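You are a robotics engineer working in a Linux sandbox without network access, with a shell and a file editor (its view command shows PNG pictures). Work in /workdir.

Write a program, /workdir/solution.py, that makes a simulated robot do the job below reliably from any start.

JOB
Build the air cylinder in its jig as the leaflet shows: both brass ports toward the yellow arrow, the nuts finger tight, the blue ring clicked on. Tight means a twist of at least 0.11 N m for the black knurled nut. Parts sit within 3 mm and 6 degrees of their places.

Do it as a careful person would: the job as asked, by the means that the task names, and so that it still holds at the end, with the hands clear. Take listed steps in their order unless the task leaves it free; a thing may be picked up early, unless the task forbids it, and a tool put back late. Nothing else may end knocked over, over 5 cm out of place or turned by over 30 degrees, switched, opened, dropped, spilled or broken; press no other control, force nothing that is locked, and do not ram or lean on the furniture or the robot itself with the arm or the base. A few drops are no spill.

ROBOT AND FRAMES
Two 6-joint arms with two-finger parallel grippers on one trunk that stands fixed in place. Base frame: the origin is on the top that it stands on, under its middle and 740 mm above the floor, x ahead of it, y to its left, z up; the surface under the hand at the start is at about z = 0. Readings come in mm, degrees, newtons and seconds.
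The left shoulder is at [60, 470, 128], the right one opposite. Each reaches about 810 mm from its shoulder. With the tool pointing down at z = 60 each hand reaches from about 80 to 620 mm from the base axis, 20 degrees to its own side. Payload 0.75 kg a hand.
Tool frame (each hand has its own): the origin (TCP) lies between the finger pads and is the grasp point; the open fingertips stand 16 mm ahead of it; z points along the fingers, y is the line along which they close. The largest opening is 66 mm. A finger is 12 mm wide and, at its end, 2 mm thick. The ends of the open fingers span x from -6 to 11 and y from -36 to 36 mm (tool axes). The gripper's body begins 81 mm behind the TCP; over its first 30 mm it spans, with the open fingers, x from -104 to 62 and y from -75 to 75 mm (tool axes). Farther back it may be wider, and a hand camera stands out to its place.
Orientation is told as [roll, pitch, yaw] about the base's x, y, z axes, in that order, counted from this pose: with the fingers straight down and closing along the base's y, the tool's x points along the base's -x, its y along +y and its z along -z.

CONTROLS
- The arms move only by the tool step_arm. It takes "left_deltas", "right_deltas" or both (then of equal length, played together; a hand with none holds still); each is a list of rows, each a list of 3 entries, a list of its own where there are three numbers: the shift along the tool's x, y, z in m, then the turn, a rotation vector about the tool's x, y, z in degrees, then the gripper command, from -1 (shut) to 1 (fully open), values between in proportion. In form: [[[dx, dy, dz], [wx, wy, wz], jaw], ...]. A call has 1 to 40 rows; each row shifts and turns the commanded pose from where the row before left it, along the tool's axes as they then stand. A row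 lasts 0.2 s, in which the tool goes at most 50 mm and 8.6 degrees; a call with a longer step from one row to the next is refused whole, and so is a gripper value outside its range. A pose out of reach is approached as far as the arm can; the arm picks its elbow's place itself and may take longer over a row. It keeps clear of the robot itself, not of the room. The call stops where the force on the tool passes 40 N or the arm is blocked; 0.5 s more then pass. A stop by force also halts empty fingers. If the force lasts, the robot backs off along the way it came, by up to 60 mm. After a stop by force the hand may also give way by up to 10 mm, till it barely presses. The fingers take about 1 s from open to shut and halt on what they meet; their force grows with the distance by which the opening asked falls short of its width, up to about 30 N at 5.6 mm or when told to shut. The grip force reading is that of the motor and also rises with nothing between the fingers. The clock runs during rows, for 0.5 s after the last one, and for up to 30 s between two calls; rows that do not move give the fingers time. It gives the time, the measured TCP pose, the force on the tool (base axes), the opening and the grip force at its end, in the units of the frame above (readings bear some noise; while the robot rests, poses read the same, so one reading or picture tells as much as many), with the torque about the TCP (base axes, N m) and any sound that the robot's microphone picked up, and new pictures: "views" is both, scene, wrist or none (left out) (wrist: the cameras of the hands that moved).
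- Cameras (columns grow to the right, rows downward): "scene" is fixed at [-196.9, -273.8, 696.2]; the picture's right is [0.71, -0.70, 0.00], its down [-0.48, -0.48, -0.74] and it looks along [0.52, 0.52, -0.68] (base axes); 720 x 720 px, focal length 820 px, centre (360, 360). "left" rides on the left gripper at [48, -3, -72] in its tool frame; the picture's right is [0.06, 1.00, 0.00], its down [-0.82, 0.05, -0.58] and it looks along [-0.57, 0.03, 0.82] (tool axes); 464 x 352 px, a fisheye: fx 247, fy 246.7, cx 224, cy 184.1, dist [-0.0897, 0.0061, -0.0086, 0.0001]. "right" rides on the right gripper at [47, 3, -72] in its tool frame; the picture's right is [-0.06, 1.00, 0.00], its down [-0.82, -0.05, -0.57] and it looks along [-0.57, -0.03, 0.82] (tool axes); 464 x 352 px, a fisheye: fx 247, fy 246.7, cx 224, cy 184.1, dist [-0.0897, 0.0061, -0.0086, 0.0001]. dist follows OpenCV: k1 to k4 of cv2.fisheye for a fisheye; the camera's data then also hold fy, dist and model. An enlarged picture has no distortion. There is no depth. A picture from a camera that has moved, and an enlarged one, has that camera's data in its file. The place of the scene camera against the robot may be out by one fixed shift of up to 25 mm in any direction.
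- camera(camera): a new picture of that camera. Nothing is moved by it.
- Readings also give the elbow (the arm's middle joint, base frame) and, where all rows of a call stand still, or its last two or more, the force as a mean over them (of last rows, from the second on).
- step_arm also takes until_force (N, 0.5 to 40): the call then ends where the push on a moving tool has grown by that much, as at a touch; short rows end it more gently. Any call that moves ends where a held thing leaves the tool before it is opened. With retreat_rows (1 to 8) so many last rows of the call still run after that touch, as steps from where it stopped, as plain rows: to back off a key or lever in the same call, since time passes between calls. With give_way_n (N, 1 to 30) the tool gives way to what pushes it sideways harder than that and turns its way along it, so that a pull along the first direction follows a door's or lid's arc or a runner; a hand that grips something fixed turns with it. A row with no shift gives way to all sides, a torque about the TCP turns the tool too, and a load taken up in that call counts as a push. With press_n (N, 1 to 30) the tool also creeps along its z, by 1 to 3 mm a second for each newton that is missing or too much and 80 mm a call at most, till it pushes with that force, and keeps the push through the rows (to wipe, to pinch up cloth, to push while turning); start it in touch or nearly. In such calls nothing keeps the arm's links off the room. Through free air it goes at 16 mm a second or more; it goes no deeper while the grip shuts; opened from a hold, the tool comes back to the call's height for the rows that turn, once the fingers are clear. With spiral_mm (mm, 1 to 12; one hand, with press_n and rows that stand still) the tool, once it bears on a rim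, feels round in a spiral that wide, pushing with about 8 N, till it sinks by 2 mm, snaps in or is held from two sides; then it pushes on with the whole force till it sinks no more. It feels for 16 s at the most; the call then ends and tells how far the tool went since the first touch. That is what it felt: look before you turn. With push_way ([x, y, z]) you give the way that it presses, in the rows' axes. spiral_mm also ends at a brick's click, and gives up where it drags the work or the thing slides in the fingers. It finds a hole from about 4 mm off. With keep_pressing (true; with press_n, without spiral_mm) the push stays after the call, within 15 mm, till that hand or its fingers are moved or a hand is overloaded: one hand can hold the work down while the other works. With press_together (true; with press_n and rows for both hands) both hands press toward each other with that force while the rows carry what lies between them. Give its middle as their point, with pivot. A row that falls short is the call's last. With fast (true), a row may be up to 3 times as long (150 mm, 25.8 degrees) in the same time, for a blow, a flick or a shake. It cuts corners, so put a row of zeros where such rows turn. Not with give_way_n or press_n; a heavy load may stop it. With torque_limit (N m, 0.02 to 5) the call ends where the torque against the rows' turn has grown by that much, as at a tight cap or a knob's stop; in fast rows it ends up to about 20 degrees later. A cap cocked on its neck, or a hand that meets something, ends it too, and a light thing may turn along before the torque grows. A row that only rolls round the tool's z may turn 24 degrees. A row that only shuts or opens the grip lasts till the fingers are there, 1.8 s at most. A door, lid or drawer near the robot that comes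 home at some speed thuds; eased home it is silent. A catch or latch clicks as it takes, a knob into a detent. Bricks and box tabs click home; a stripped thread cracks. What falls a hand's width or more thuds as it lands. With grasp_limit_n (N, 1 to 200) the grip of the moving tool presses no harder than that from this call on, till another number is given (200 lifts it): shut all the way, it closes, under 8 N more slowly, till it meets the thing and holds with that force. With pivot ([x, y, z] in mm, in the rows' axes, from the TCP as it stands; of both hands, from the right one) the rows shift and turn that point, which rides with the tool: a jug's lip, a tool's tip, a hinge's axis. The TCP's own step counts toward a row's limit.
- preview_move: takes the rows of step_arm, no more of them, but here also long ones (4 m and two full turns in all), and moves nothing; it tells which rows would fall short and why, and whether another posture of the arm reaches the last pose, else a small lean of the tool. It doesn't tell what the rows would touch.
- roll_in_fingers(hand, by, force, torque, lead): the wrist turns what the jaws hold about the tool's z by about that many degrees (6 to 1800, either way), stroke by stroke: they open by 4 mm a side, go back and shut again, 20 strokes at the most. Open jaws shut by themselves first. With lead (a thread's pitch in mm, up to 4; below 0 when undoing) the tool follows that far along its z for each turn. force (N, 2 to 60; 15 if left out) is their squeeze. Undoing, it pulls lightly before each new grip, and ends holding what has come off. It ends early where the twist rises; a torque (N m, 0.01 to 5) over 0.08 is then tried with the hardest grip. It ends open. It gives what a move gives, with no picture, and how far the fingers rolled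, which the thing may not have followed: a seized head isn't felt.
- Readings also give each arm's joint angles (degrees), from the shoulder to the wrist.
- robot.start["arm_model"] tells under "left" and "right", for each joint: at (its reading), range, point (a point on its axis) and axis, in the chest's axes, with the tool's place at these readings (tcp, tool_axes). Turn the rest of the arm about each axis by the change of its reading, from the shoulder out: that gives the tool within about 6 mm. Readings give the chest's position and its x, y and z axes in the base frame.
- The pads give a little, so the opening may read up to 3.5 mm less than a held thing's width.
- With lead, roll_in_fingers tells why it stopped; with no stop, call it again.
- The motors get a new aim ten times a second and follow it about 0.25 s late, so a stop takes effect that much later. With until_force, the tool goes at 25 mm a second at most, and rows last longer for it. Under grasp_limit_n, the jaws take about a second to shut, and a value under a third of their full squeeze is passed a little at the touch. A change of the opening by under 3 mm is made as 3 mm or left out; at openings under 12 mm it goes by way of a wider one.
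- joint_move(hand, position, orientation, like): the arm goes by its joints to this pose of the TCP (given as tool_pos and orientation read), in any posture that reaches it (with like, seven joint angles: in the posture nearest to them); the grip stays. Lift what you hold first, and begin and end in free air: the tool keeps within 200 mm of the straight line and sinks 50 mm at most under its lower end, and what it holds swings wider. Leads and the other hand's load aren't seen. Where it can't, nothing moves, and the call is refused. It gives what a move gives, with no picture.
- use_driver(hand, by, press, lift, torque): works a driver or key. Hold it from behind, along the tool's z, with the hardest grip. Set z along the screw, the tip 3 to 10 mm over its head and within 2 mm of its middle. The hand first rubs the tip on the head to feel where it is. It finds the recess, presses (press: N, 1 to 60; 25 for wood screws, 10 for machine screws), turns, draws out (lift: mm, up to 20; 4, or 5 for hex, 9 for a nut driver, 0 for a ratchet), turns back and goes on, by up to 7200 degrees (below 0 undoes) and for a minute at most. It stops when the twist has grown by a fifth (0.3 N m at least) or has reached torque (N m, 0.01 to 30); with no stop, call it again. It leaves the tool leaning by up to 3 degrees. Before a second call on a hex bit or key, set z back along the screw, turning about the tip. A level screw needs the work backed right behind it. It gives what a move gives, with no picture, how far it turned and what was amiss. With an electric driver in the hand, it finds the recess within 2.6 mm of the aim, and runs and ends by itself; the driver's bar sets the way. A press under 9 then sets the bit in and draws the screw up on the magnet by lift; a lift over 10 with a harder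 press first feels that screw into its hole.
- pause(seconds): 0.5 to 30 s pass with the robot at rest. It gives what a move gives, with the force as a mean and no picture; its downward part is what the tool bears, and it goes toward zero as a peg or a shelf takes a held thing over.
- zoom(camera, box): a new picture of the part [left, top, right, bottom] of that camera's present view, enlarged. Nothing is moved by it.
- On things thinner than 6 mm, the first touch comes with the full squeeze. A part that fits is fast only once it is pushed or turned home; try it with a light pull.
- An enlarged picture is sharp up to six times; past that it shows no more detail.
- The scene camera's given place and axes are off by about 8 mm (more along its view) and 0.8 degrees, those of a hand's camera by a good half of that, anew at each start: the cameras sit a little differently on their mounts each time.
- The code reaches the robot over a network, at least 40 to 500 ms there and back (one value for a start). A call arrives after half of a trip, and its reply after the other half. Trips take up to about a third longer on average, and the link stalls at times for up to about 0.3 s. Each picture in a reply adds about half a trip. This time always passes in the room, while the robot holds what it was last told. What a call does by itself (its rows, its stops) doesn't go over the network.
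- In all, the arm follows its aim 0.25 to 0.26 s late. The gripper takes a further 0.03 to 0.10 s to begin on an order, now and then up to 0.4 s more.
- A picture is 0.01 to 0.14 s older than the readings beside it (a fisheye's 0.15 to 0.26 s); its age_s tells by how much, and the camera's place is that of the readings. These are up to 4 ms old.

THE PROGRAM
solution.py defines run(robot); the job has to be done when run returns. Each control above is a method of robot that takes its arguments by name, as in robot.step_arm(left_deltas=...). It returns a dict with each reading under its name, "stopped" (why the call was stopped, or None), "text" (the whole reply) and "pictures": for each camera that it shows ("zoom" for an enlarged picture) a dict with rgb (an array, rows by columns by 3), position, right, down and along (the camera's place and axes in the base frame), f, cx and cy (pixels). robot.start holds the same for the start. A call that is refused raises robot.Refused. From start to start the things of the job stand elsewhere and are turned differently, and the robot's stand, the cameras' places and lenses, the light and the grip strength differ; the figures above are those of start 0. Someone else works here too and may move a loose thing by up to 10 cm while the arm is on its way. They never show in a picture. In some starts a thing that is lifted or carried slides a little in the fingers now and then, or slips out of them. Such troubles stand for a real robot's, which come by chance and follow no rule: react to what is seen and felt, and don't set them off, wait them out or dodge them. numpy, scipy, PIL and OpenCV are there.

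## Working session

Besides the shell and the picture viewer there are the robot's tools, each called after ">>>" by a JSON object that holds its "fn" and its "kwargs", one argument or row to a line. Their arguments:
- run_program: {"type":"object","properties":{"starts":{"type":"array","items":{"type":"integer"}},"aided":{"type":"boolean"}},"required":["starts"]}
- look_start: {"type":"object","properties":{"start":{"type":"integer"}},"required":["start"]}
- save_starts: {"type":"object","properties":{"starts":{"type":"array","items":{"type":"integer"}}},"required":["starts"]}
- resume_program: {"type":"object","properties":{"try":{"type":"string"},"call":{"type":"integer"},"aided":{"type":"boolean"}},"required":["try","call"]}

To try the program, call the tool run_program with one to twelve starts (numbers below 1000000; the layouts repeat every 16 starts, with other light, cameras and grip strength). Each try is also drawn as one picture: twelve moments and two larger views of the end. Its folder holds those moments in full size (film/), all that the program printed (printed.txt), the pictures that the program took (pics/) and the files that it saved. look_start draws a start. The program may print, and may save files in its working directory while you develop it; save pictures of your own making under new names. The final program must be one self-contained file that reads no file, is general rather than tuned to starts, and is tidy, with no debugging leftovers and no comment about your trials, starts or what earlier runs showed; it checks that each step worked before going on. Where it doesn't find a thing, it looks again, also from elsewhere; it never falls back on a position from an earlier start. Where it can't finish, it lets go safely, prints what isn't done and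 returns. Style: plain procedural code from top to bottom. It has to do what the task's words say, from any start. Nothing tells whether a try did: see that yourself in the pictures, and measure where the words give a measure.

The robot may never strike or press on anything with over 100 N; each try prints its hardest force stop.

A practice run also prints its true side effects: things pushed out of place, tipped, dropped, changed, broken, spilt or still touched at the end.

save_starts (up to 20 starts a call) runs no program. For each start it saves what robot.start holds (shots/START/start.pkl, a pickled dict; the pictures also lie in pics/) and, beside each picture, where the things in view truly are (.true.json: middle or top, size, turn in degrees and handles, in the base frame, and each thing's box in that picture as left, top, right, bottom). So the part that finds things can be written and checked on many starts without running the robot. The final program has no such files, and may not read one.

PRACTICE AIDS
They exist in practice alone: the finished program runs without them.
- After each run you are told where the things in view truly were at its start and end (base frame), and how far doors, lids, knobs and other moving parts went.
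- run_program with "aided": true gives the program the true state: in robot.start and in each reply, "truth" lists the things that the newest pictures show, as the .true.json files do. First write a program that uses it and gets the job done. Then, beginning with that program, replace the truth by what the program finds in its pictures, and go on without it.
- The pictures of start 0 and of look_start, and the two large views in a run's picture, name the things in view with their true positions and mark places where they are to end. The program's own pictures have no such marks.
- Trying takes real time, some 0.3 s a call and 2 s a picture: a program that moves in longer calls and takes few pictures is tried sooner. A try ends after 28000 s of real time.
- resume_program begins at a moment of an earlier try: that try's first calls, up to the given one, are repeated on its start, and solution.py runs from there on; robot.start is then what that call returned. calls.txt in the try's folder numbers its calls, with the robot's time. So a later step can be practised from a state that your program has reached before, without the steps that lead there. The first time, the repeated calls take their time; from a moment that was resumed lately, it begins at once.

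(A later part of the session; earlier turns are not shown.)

```bash
cd /workdir && wc -l src/*.py
```

```text
  192 src/a_base.py
  152 src/b_shapes.py
  228 src/c_vision.py
  159 src/d_motion.py
   46 src/dev_hooks.py
  110 src/e_calibrate.py
  159 src/f_room.py
  264 src/g_survey.py
   96 src/h_plan.py
  104 src/i_handle.py
  264 src/j_build.py
  112 src/k_finish.py
   81 src/l_run.py
 1967 total
```

```bash
cd /workdir && cat src/a_base.py src/b_shapes.py src/c_vision.py
```

```text
"""Builds the tie-rod air cylinder in its jig.

Lengths are in mm and angles in radians unless a name or a remark says otherwise. A pose is a
4 x 4 matrix. A part's frame has its origin in the middle of its foot and its port toward -x.
"""
import itertools
import pickle  #dev
import time  #dev

import cv2
import numpy as np
from scipy.spatial import ConvexHull
from scipy.spatial.transform import Rotation

DEG = np.pi / 180
HANDS = ("left", "right")
CORNERS = ((1, 1), (-1, 1), (-1, -1), (1, -1))
inv = np.linalg.inv
norm = np.linalg.norm


class Trouble(Exception):
    """A step did not work out."""


# ---------------------------------------------------------------- poses

def turn(axis, angle):
    """The pose that turns by angle about the x (0), y (1) or z (2) axis."""
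    pose = np.eye(4)
    i, j = (axis + 1) % 3, (axis + 2) % 3
    pose[i, i] = pose[j, j] = np.cos(angle)
    pose[j, i] = np.sin(angle)
    pose[i, j] = -pose[j, i]
    return pose


def at(x=0.0, y=0.0, z=0.0, yaw=0.0):
    pose = turn(2, yaw)
    pose[:3, 3] = x, y, z
    return pose


def nudge(step):
    """The pose given by a shift and a rotation vector."""
    pose = at(*step[:3])
    pose[:3, :3] = cv2.Rodrigues(np.array(step[3:], float))[0]
    return pose


def rotvec(matrix):
    axis = np.array([matrix[2, 1] - matrix[1, 2], matrix[0, 2] - matrix[2, 0], matrix[1, 0] - matrix[0, 1]])
    size = np.sqrt(axis @ axis) + 1e-15
    return axis * np.arctan2(size, matrix[0, 0] + matrix[1, 1] + matrix[2, 2] - 1) / size


def offset(pose, origin):
    """Shift and rotation vector that lead from origin to pose, along the base's axes."""
    return np.concatenate([pose[:3, 3] - origin[:3, 3], rotvec(pose[:3, :3] @ origin[:3, :3].T)])


def carry(pose, points):
    return np.asarray(points, float) @ pose[:3, :3].T + pose[:3, 3]


def yaw_of(pose):
    return np.arctan2(pose[1, 0], pose[0, 0])


def tilt_of(pose):
    return np.arccos(np.clip(pose[2, 2], -1, 1))


def wrap(angle):
    return (angle + np.pi) % (2 * np.pi) - np.pi


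def apart(a, b):
    """The level distance between two poses."""
    return norm(a[:2, 3] - b[:2, 3])


def raised(pose, height):
    return at(z=height) @ pose


DOWN = turn(1, np.pi)


# ---------------------------------------------------------------- arm kinematics

SHOULDER = {"left": np.array([60, 470, 128.1]), "right": np.array([60, -470, 128.1])}
MIRROR = {"left": np.array([-1, 1, 1, -1, 1, -1]), "right": np.ones(6)}
ELBOW_OUT, UPPER_ARM, FOREARM, WRIST_TO_TCP = 59.55, 300.0, 300.0, 199.9
JOINT_LOW = np.array([-170, -95, 22, -120, 15, -170]) * DEG
JOINT_HIGH = np.array([170, 66, 170, 120, 121, 170]) * DEG

# What the readings miss: joint offsets, the shoulder's place and lean, the sag of three joints
# and the camera's seat on the gripper. FLAW_SIZE is how large each usually is.
FLAW_SIZE = np.r_[np.array([1, 1, 1, 2.5, 2.5, 2.5]) * DEG, 8, 8, 8, np.array([.3, .3, .5, .5, .3]) * DEG,
                  4, 4, 4, np.full(3, .4 * DEG)]
USUAL_SAG = np.array([-.7, -.35, 0]) * DEG

ARM = {}    # for each hand: joints, commanded pose, jaws, calibration and load
WORLD = {}  # the jig's pose, the parts, and where the wall, the leaflet and low clutter are


def forward(hand, q):
    return (at(*SHOULDER[hand], q[0]) @ turn(1, q[1]) @ at(ELBOW_OUT, 0, UPPER_ARM) @ turn(1, q[2])
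            @ at(0, 0, FOREARM, q[3]) @ turn(1, q[4]) @ at(0, 0, WRIST_TO_TCP, q[5]))


def inverse(hand, pose):
    """The elbow-up joints for a pose as it would be read, or None if it is too far."""
    wrist = pose[:3, 3] - WRIST_TO_TCP * pose[:3, 2] - SHOULDER[hand]
    upper, crook = np.hypot(ELBOW_OUT, UPPER_ARM), np.arctan2(ELBOW_OUT, UPPER_ARM)
    cosine = (wrist @ wrist - upper ** 2 - FOREARM ** 2) / (2 * upper * FOREARM)
    if abs(cosine) > 1:
        return None
    bend = np.arccos(cosine)
    waist = np.arctan2(wrist[1], wrist[0])
    shoulder = (np.arctan2(np.hypot(*wrist[:2]), wrist[2]) - crook
                - np.arctan2(FOREARM * np.sin(bend), upper + FOREARM * cosine))
    rest = (turn(2, waist) @ turn(1, shoulder + bend + crook))[:3, :3].T @ pose[:3, :3]
    return np.array([waist, shoulder, bend + crook, np.arctan2(rest[1, 2], rest[0, 2]),
                     np.arccos(np.clip(rest[2, 2], -1, 1)), np.arctan2(rest[2, 1], -rest[2, 0])])


def own_weight(q):
    """How much of the arm's weight each joint bears, as a share of the most it ever does."""
    fore, tool = np.sin(q[1] + q[2]), np.sin(q[1] + q[2] + q[4])
    return np.array([0, .6 * np.sin(q[1] + .2) + .4 * fore + .1 * tool, fore + .25 * tool, 0, tool, 0])


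def joint_error(q, flaws):
    """How far the joints truly stand from their readings q."""
    error = flaws[:6].copy()
    error[[1, 2, 4]] += (flaws[11:14] + USUAL_SAG) * (own_weight(q)[[1, 2, 4]] - [.7, 1, 0])
    return error


def stand_error(hand, flaws):
    return nudge([*(SHOULDER[hand] + flaws[6:9]), *flaws[9:11], 0]) @ at(*-SHOULDER[hand])


def true_pose(hand, q, flaws=None):
    """Where the tool truly is when the joints read q."""
    flaws = ARM[hand]["flaws"] if flaws is None else flaws
    return stand_error(hand, flaws) @ forward(hand, q + joint_error(q, flaws))


def elbow_side(hand, q):
    """How far to the left the end of the upper arm is."""
    return SHOULDER[hand][1] + UPPER_ARM * np.sin(q[0]) * np.sin(q[1])


def joints_for(hand, pose):
    """The joint readings at which the tool truly is at pose, or None if it is out of reach."""
    flaws = ARM[hand]["flaws"]
    q = bent = inverse(hand, inv(stand_error(hand, flaws)) @ pose)
    if bent is None:
        return None
    for _ in range(3):
        q = bent - joint_error(q, flaws)
    return q if (q > JOINT_LOW).all() and (q < JOINT_HIGH).all() and elbow_side(hand, q) < WORLD["wall"] else None


def camera_seat(hand, flaws=None):
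    """The pose of a hand's camera in its tool frame."""
    flaws = ARM[hand]["flaws"] if flaws is None else flaws
    return at(*flaws[14:17]) @ ARM[hand]["seat"] @ nudge([0, 0, 0, *flaws[17:20]])


def tool_pose(hand):
    return true_pose(hand, ARM[hand]["q"])


def read_pose(reply, hand):
    pose = at(*reply[hand + "_tool_pos"])
    pose[:3, :3] = Rotation.from_euler("xyz", reply[hand + "_orientation"], degrees=True).as_matrix()
    return pose @ DOWN


def read_joints(reply, hand):
    """The joint angles, sharpened with the reading of the tool's pose."""
    q = np.delete(reply[hand + "_joint angles"], 2) * MIRROR[hand] * DEG
    pose = forward(hand, q)
    slopes = np.array([offset(forward(hand, q + 1e-5 * unit), pose) / 1e-5 for unit in np.eye(6)]).T
    trust = 1 / np.r_[np.full(3, .12), np.full(3, .045 * DEG)]
    rows = np.vstack([slopes * trust[:, None], np.eye(6) / (.04 * DEG)])
    misses = np.r_[offset(read_pose(reply, hand), pose) * trust, np.zeros(6)]
    return q + np.linalg.lstsq(rows, misses, rcond=None)[0]
# ---------------------------------------------------------------- shapes
# A shape has edges (rows of a point and its tangent), upright tubes whose outline depends on the
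# view (x, y, radius, foot, top), and solids that hide what lies behind them: convex blocks (rows
# of planes) and upright rounds (x, y, bore radius, radius, foot, top).

ROD_OUT, ROD_TOP = 22.0, 120.0
PLATE_TOP, CAP_THICK, SPIGOT, BARREL_LONG, PISTON_LONG = 10.0, 24.0, 5.0, 64.0, 123.0
NUT_TALL = 16.0


def line(start, end, count):
    start, way = np.array(start, float), np.subtract(end, start, dtype=float)
    return np.c_[start + (np.arange(count)[:, None] + .5) / count * way, np.tile(way / norm(way), (count, 1))]


def circle(radius, z, count, x=0.0, y=0.0):
    angle = (np.arange(count) + .5) * 2 * np.pi / count
    cos, sin = np.cos(angle), np.sin(angle)
    return np.c_[x + radius * cos, y + radius * sin, np.full(count, z), -sin, cos, np.zeros(count)]


def outline(corners, count):
    return np.vstack([line(a, b, count) for a, b in zip(corners, corners[1:] + corners[:1])])


def moved(pose, edges):
    return np.c_[carry(pose, edges[:, :3]), edges[:, 3:] @ pose[:3, :3].T]


def fourfold(*edges):
    return np.vstack([moved(turn(2, k * np.pi / 2), np.vstack(edges)) for k in range(4)])


def hull(points):
    return np.unique(ConvexHull(points).equations.round(6), axis=0)


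def box(xs, ys, zs):
    return hull(list(itertools.product(xs, ys, zs)))


def shape(edges, tubes=(), blocks=(), rounds=()):
    return {"edges": np.vstack(edges), "tubes": list(tubes), "blocks": list(blocks), "rounds": list(rounds)}


def cap_outline(z):
    return fourfold(line([28.9, -22, z], [28.9, 22, z], 16), circle(6.9, z, 16, 22, 22)[:4])


def cap_block(foot):
    rim = fourfold(circle(7, 0, 8, 22, 22)[:2], line([29, -44, 0], [29, 44, 0], 2))[:, :2]
    return hull([[x, y, z] for x, y in rim for z in (foot, foot + CAP_THICK)])


def finger_shape(gap):
    edges, blocks = [], []
    for side in (1, -1):
        def point(x, y, z):
            return [x, side * (gap / 2 + y - .1), z]
        edges += [line(point(9.57, 0, 16), point(-.44, 0, 16), 10),
                  line(point(-.44, 0, 16), point(-10.76, 2.86, -14), 20),
                  line(point(9.57, 1.62, 16), point(13.3, 11, -4), 20)]
        blocks.append(hull([point(x, y, 17) for x in (-1.5, 10.5) for y in (0, 3)]
                           + [point(x, y, -64) for x in (-29, 27) for y in (3, 44)]))
    return shape(edges, blocks=blocks)


RODS = [(a * ROD_OUT, b * ROD_OUT) for a, b in CORNERS]
PLATE = np.array([55.4, 59.4])
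BOLTS = [(a * 44.95, b * 48.95) for a, b in CORNERS]
SHAPES = {
    "jig": shape(
        [outline([[*(PLATE * corner), PLATE_TOP] for corner in CORNERS], 24),
         outline([[-39.7, 0, PLATE_TOP], [-54, 12.3, PLATE_TOP], [-54, -12.3, PLATE_TOP]], 8),
         fourfold(outline([[35 + 3.58 * a, 16.1 * b, 17.8] for a, b in CORNERS], 6),
                  line([29.45, -16, 15.6], [29.45, 16, 15.6], 6)),
         *[circle(8.75, 11.6, 18, x, y) for x, y in BOLTS]],
        blocks=[box((-PLATE[0], PLATE[0]), (-PLATE[1], PLATE[1]), (0, PLATE_TOP))],
        rounds=[(x, y, 0, 6.5, 0, 17) for x, y in BOLTS]),
    "end cap": shape(
        [cap_outline(23.6), cap_outline(0), circle(17.8, 29, 36), circle(19.7, 27, 36),
         *[circle(2.05, ROD_TOP, 8, x, y) for x, y in RODS]],
        tubes=[(x, y, 2.92, CAP_THICK, ROD_TOP - 3) for x, y in RODS],
        blocks=[cap_block(0)],
        rounds=[(0, 0, 0, 19.7, 0, 27)] + [(x, y, 0, 3, 0, ROD_TOP - 1.5) for x, y in RODS]),
    "barrel": shape(
        [circle(22.9, BARREL_LONG - .2, 48), circle(20.4, BARREL_LONG - .2, 48), circle(23, 0, 36)],
        tubes=[(0, 0, 23, 0, BARREL_LONG)],
        rounds=[(0, 0, 20.2, 23, 0, BARREL_LONG)]),
    "piston": shape(
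        [circle(18.9, 16.8, 36), circle(7.98, 16.8, 14), circle(4.9, PISTON_LONG, 16),
         *[circle(19.65, z, 24) for z in (2, 4.6, 11.1, 13.7)]],
        tubes=[(0, 0, 19.65, 1, 16), (0, 0, 7.98, 17, 96), (0, 0, 5.5, 109, PISTON_LONG - 2)],
        rounds=[(0, 0, 0, 19.65, 0, 16), (0, 0, 0, 8, 0, 101), (0, 0, 0, 5.5, 0, PISTON_LONG - 1)]),
    "front cap": shape(
        [cap_outline(28.8), cap_outline(SPIGOT), circle(13.8, 32, 28), circle(8.45, 32, 22),
         *[circle(3.46, 29, 12, x, y) for x, y in RODS]],
        blocks=[cap_block(SPIGOT)],
        rounds=[(0, 0, 0, 13.8, 0, 32)]),
    "ring": shape(
        [circle(13, 0, 30), circle(13, 8.2, 30), circle(11, 9, 16), circle(8.2, 11, 26), circle(8.25, .1, 20)],
        tubes=[(0, 0, 13, 0, 8.2)],
        rounds=[(0, 0, 8.2, 13, 0, 8.2), (0, 0, 8.2, 9.2, 0, 10.9)]),
    "nut": shape(
        [circle(7.9, 15.8, 28), circle(7.9, 3.4, 28), circle(6.5, 0, 20), circle(3.35, NUT_TALL, 16)],
        tubes=[(0, 0, 7.9, 3.4, NUT_TALL)],
        rounds=[(0, 0, 0, 7.9, 3.4, NUT_TALL), (0, 0, 0, 6.5, 0, NUT_TALL)]),
}
TALL = {kind: solid["edges"][:, 2].max() for kind, solid in SHAPES.items()}
WIDE = {kind: norm(solid["edges"][:, :2], axis=1).max() for kind, solid in SHAPES.items()}


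def hidden(points, eye, solid):
    """Which points a shape hides from the eye; all are given in the shape's frame."""
    skin = .35
    ray = eye - points
    ray /= norm(ray, axis=1)[:, None]
    ray[np.abs(ray) < 1e-9] = 1e-9
    hit = np.zeros(len(points), bool)
    for planes in solid["blocks"]:
        closing = ray @ planes[:, :3].T + 1e-12
        reach = -(points @ planes[:, :3].T + planes[:, 3] + skin) / closing
        hit |= np.where(closing < 0, reach, 0).max(1).clip(0) < np.where(closing > 0, reach, np.inf).min(1)
    level = (ray[:, :2] ** 2).sum(1)
    for x, y, bore, radius, foot, top in solid["rounds"]:
        ends = (np.array([[foot + skin], [top - skin]]) - points[:, 2]) / ray[:, 2]
        beside = points[:, :2] - [x, y]
        nearest = -(beside * ray[:, :2]).sum(1) / level
        miss = (beside ** 2).sum(1) / level - nearest ** 2
        half = np.sqrt(((radius - skin) ** 2 / level - miss).clip(0))
        enter, leave = np.maximum(ends.min(0), nearest - half).clip(0), np.minimum(ends.max(0), nearest + half)
        inner = np.sqrt(((bore + skin) ** 2 / level - miss).clip(0)) if bore else -np.inf
        hit |= (enter < leave) & ((enter < nearest - inner) | (leave > nearest + inner))
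    return hit


def seen_edges(solid, pose, eye, others=()):
    """The edges of a shape, in its frame, that the eye can see past the other (shape, pose) pairs."""
    local = carry(inv(pose), eye)
    edges = [solid["edges"]]
    for x, y, radius, foot, top in solid["tubes"]:
        toward = np.arctan2(local[1] - y, local[0] - x)
        half = np.arccos(min(1, radius / (np.hypot(local[0] - x, local[1] - y) + 1e-9)))
        for angle in (toward + half, toward - half):
            side = [x + radius * np.cos(angle), y + radius * np.sin(angle)]
            edges.append(line(side + [foot], side + [top], int(3 + (top - foot) / 6)))
    edges = np.vstack(edges)
    edges = edges[~hidden(edges[:, :3], local, solid)]
    for other, place in others:
        back = inv(place)
        edges = edges[~hidden(carry(back @ pose, edges[:, :3]), carry(back, eye), other)]
    return edges
# ---------------------------------------------------------------- pictures

def camera_pose(data):
    pose = at(*data["position"])
    pose[:3, :3] = Rotation.from_matrix(np.array([data["right"], data["down"], data["along"]]).T).as_matrix()
    return pose


def enlarge(robot, hand, left, top, right, bottom):
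    """An enlarged picture of a part of a hand camera's view, with the arm's state at that time."""
    lens = ARM[hand]["lens"]
    height, width = lens["rgb"].shape[:2]
    left, top = int(np.clip(left, 0, width - 24)), int(np.clip(top, 0, height - 24))
    window = [left, top, int(np.clip(right, left + 24, width)), int(np.clip(bottom, top + 24, height))]
    data = robot.zoom(camera=hand, box=window)["pictures"]["zoom"]
    picture = {"hand": hand, "q": ARM[hand]["q"], "gap": ARM[hand]["gap"], "rgb": np.asarray(data["rgb"]),
               "f": data["f"], "centre": np.array([data["cx"], data["cy"]]) - .5}
    SHOTS.append({k: v for k, v in picture.items()} | {"t": DEV.get("t"), "flaws": ARM[hand]["flaws"], "tag": DEV.get("tag")})  #dev
    picture["id"] = len(SHOTS) - 1  #dev
    picture["log"] = cv2.GaussianBlur(np.log(picture["rgb"].astype(np.float32) + 20), (0, 0), .7)
    return locate(picture)


def locate(picture):
    """Works out the places of a picture's camera and fingers with the present calibration."""
    tool = true_pose(picture["hand"], picture["q"])
    picture["camera"] = tool @ camera_seat(picture["hand"])
    picture["eye"] = picture["camera"][:3, 3]
    picture["tool"] = tool
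    picture["fingers"] = (finger_shape(picture["gap"]), tool)
    return picture


def photograph(robot, hand, points):
    """An enlarged picture that just holds these points."""
    lens = ARM[hand]["lens"]
    local = carry(inv(tool_pose(hand) @ camera_seat(hand)), points)
    flat = (local[:, :2] / local[:, 2:].clip(1)).clip(-1.3, 1.3)
    middle, half = (flat.min(0) + flat.max(0)) / 2, max(np.ptp(flat, axis=0).max() / 2, .155)
    matrix = np.array([[lens["f"], 0, lens["cx"]], [0, lens["fy"], lens["cy"]], [0, 0, 1]])
    cross = middle + half * np.array([[[-1, 0], [0, -1], [1, 0], [0, 1]]])
    pixels = cv2.fisheye.distortPoints(cross, matrix, np.array(lens["dist"], float))[0]
    window = np.array([pixels[0, 0], pixels[1, 1], pixels[2, 0], pixels[3, 1]])
    for _ in range(4):
        corners = np.array([[[window[i], window[j]] for i in (0, 2) for j in (1, 3)]])
        shown = cv2.fisheye.undistortPoints(corners, matrix, np.array(lens["dist"], float))[0]
        excess = np.r_[shown.min(0) - middle + half, shown.max(0) - middle - half].clip(-.3, .3)
        window -= .4 * lens["f"] * np.r_[excess[:2].clip(max=0), excess[2:].clip(min=0)] / (1 + middle @ middle)
    return enlarge(robot, hand, *window)


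def around(pose, radius, foot, top):
    """Points that enclose an upright round."""
    return carry(pose, np.vstack([circle(radius, z, 8)[:, :3] for z in (foot, top)]))


def project(picture, points):
    local = (points - picture["eye"]) @ picture["camera"][:3, :3]
    return local[..., :2] / local[..., 2:].clip(1) * picture["f"] + picture["centre"]


def inside(picture, pixels, border=3):
    return ((pixels > border) & (pixels < np.array(picture["rgb"].shape[1::-1]) - 1 - border)).all(-1)


def sample(image, pixels):
    """An image's values at a table of pixels."""
    return cv2.remap(image, pixels.astype(np.float32), None, cv2.INTER_LINEAR, borderMode=cv2.BORDER_REPLICATE)


def log_colours(rgb):
    """Each pixel's brightness, and its red and blue against its green, as logarithms."""
    red, green, blue = np.log(cv2.GaussianBlur(np.asarray(rgb, np.float32), (0, 0), 1) + 4).transpose(2, 0, 1)
    return green, red - green, blue - green


def top_tint(rgb):
    """The red and blue of the green top as this camera shows it."""
    light, red, blue = log_colours(rgb)
    likely = (red + blue < -.2) & (red < 0) & (blue < 0) & (light > 3.6)
    return np.median(red[likely]), np.median(blue[likely])


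def colours(picture):
    """Masks of the top's green and of blue, yellow and dark things in a picture."""
    if "colours" not in picture:
        light, red, blue = log_colours(picture["rgb"])
        red, blue = red - ARM[picture["hand"]]["tint"][0], blue - ARM[picture["hand"]]["tint"][1]
        green = (np.abs(red + blue) < .19) & (np.abs(red - blue) < .19)
        light = light - (np.median(light[green]) if green.mean() > .1 else 4.6)
        picture["colours"] = {
            "green": green & (light > -1.3) & (light < .55),
            "bare": green & (np.abs(light) < .55),
            "blue": (blue > .3) & (blue - red > .36),
            "yellow": (red - blue > .45) & ((red > .25) | (red - blue > .7)) & (light > -.9),
            "dark": (light < -.1) & (np.abs(red - blue) < .22) & (red + blue > .15) | (light < -1.3)}
    return picture["colours"]


def shows(picture, colour, points):
    """For each point, whether the picture has that colour there."""
    pixels = project(picture, np.asarray(points, float))
    within = inside(picture, pixels)
    index = np.where(within[..., None], pixels, 0).round().astype(int)
    return colours(picture)[colour][index[..., 1], index[..., 0]] & within


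def in_view(picture, points, others=()):
    """For each point, whether it is in the picture and not behind the fingers or the other shapes."""
    seen = inside(picture, project(picture, points))
    for solid, pose in (picture["fingers"], *others):
        back = inv(pose)
        seen[seen] = ~hidden(carry(back, points[seen]), carry(back, picture["eye"]), solid)
    return seen


# ---------------------------------------------------------------- fitting shapes to pictures

def edge_normals(picture, edges):
    """Where edges fall in a picture, and which way is across them."""
    pixels = project(picture, edges[:, :3])
    along = project(picture, edges[:, :3] + .05 * edges[:, 3:]) - pixels
    return pixels, along[:, ::-1] * [1, -1] / (norm(along, axis=1)[:, None] + 1e-9)


def nearest_edges(picture, pixels, normals, reach):
    """How far along each normal the likeliest edge of the picture lies, and how clear it is."""
    steps = np.arange(-reach - 1, reach + 1.01, .5)
    ladder = pixels[:, None] + steps[:, None] * normals[:, None]
    aside = normals[:, None, ::-1] * [1, -1]
    profile = sum(sample(picture["log"], ladder + k * aside) for k in (-1.5, 0, 1.5)) / 3
    slope = norm(profile[:, 2:] - profile[:, :-2], axis=2)
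    before, peak, after, steps = slope[:, :-2], slope[:, 1:-1], slope[:, 2:], steps[2:-2]
    merit = ((peak >= before) & (peak > after) & (peak > .04)) * np.sqrt(peak) * np.exp(-1.2 * (steps / reach) ** 2)
    best = np.arange(len(pixels)), merit.argmax(1)
    fine = .25 * (before[best] - after[best]) / np.minimum(before[best] - 2 * peak[best] + after[best], -1e-9)
    return steps[best[1]] + fine.clip(-.5, .5), np.minimum(peak[best] / .15, 1) * (merit[best] > 0)


def fit(solid, pose, pictures, doubt, others=(), reach=2.5, pivot=np.eye(4)):
    """Moves a shape from pose till its edges lie on those of the pictures.

    doubt is how far the pose may be off, along and about the axes of pivot (a pose in the shape's
    frame); reach is how far an edge is sought at first. Gives the pose, the share of the edges in
    view that were found, and the pose's covariance.
    """
    first, doubt, back = pose, np.maximum(doubt, 1e-6), inv(pivot)
    for span in np.geomspace(reach, .25, 10):
        weights = np.diag(1 / doubt ** 2)
        pull = -weights @ offset(inv(first @ pivot) @ pose @ pivot, np.eye(4))
        found = []
        for picture in pictures:
            edges = seen_edges(solid, pose, picture["eye"], (picture["fingers"], *others))
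            edges = edges[inside(picture, project(picture, carry(pose, edges[:, :3])))]
            if len(edges) < 6:
                continue
            pixels, normals = edge_normals(picture, moved(pose, edges))
            scale = picture["f"] / np.median(carry(inv(picture["camera"]) @ pose, edges[:, :3])[:, 2])
            width = max(2.0, round(span * scale))
            miss, clear = nearest_edges(picture, pixels, normals, width)
            nudged = [carry(pose @ pivot @ nudge(1e-4 * unit) @ back, edges[:, :3]) for unit in np.eye(6)]
            slopes = ((project(picture, np.array(nudged)) - pixels) * normals).sum(2).T / 1e-4
            trust = clear / (1 + (miss / (.4 * width)) ** 2) / width ** 2
            weights += slopes.T @ (slopes * trust[:, None])
            pull += slopes.T @ (trust * miss)
            found += list((clear > 0) & (np.abs(miss) < max(1, .25 * scale)))
            picture["marks"] = (pixels, (clear > 0) & (np.abs(miss) < max(1, .25 * scale)))  #dev
        pose = pose @ pivot @ nudge(np.linalg.solve(weights, pull)) @ back
    dev_marks(pictures)  #dev
    return pose, sum(found) / max(len(found), 25), inv(weights)


def doubts(level, height, tilt, yaw):
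    """A pose's doubt from sizes in mm and degrees."""
    return np.array([level, level, height, tilt * DEG, tilt * DEG, yaw * DEG])


def edge_maps(picture, blur):
    """For eight directions, how much like an edge across that direction each pixel looks."""
    if ("edges", blur) not in picture:
        soft = cv2.GaussianBlur(picture["log"], (0, 0), blur)
        dx, dy = cv2.Sobel(soft, -1, 1, 0, scale=blur / 8), cv2.Sobel(soft, -1, 0, 1, scale=blur / 8)
        xx, xy, yy = (cv2.transform(product, np.ones((1, 3))) for product in (dx * dx, dx * dy, dy * dy))
        slopes = np.array([np.sqrt(np.abs(xx * c * c + 2 * xy * c * s + yy * s * s))
                           for c, s in circle(1, 0, 16)[:8, :2].astype(np.float32)])
        maps = (slopes - np.roll(slopes, 4, axis=0)) / (slopes.max(0) + .04)
        picture["edges", blur] = np.pad(maps[:, 1:-1, 1:-1], ((0, 0), (1, 1), (1, 1))).astype(np.float16)
    return picture["edges", blur]


def likeness(solid, pose, shifts, picture, step, others=()):
    """For each shift of pose (step mm apart), how well a shape's edges match and how many are in view."""
    middle = at(*shifts.mean(0)) @ pose
    edges = seen_edges(solid, middle, picture["eye"], (picture["fingers"], *others))
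    if len(edges) < 12:
        return np.zeros(len(shifts)), np.zeros(len(shifts))
    normals = edge_normals(picture, moved(middle, edges))[1]
    facing = np.floor(np.arctan2(normals[:, 1], normals[:, 0]) / np.pi * 8).astype(np.int32) % 8
    scale = picture["f"] / norm(middle[:3, 3] - picture["eye"])
    maps = edge_maps(picture, float(np.clip(round(.4 * step * scale), 1, 5)))
    local = carry(inv(picture["camera"]) @ pose, edges[:, :3]).astype(np.float32)
    aside = (shifts @ picture["camera"][:3, :3]).astype(np.float32)
    x, y, z = (aside[:, [k]] + local[:, k] for k in range(3))
    zoom, (height, width) = np.float32(picture["f"]) / z.clip(1), maps.shape[1:]
    column = (x * zoom + np.float32(picture["centre"][0] + .5)).clip(0, width - 1).astype(np.int32)
    row = (y * zoom + np.float32(picture["centre"][1] + .5)).clip(0, height - 1).astype(np.int32)
    merits = maps.take((facing * height + row) * width + column)
    return merits.sum(1, dtype=np.float32), np.count_nonzero(merits, axis=1)


def grid(*axes):
    return np.array(np.meshgrid(*axes, indexing="ij"), float).reshape(len(axes), -1).T


def likeliest(solid, poses, shifts, picture, step, others):
    """The one of the poses, with the one of the shifts (step mm apart), that looks most like the picture."""
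    total, count = np.swapaxes([likeness(solid, pose, shifts, picture, step, others) for pose in poses], 0, 1)
    merits = total / np.maximum(count, .6 * count.max() + 1)
    which, where = np.unravel_index(merits.argmax(), merits.shape)
    return at(*shifts[where]) @ poses[which]


def seek(solid, pose, picture, level, height=0.0, yaws=(0,), others=()):
    """The pose within so many mm, and turned by one of yaws (degrees), that looks most like the picture."""
    step = max(level / 8, .6)
    across = np.arange(-level, level + .01, step)
    shifts = grid(across, across, np.linspace(-height, height, 2 * int(np.ceil(height / step / 3)) + 1))
    return likeliest(solid, [pose @ turn(2, yaw * DEG) for yaw in yaws], shifts, picture, step, others)
```

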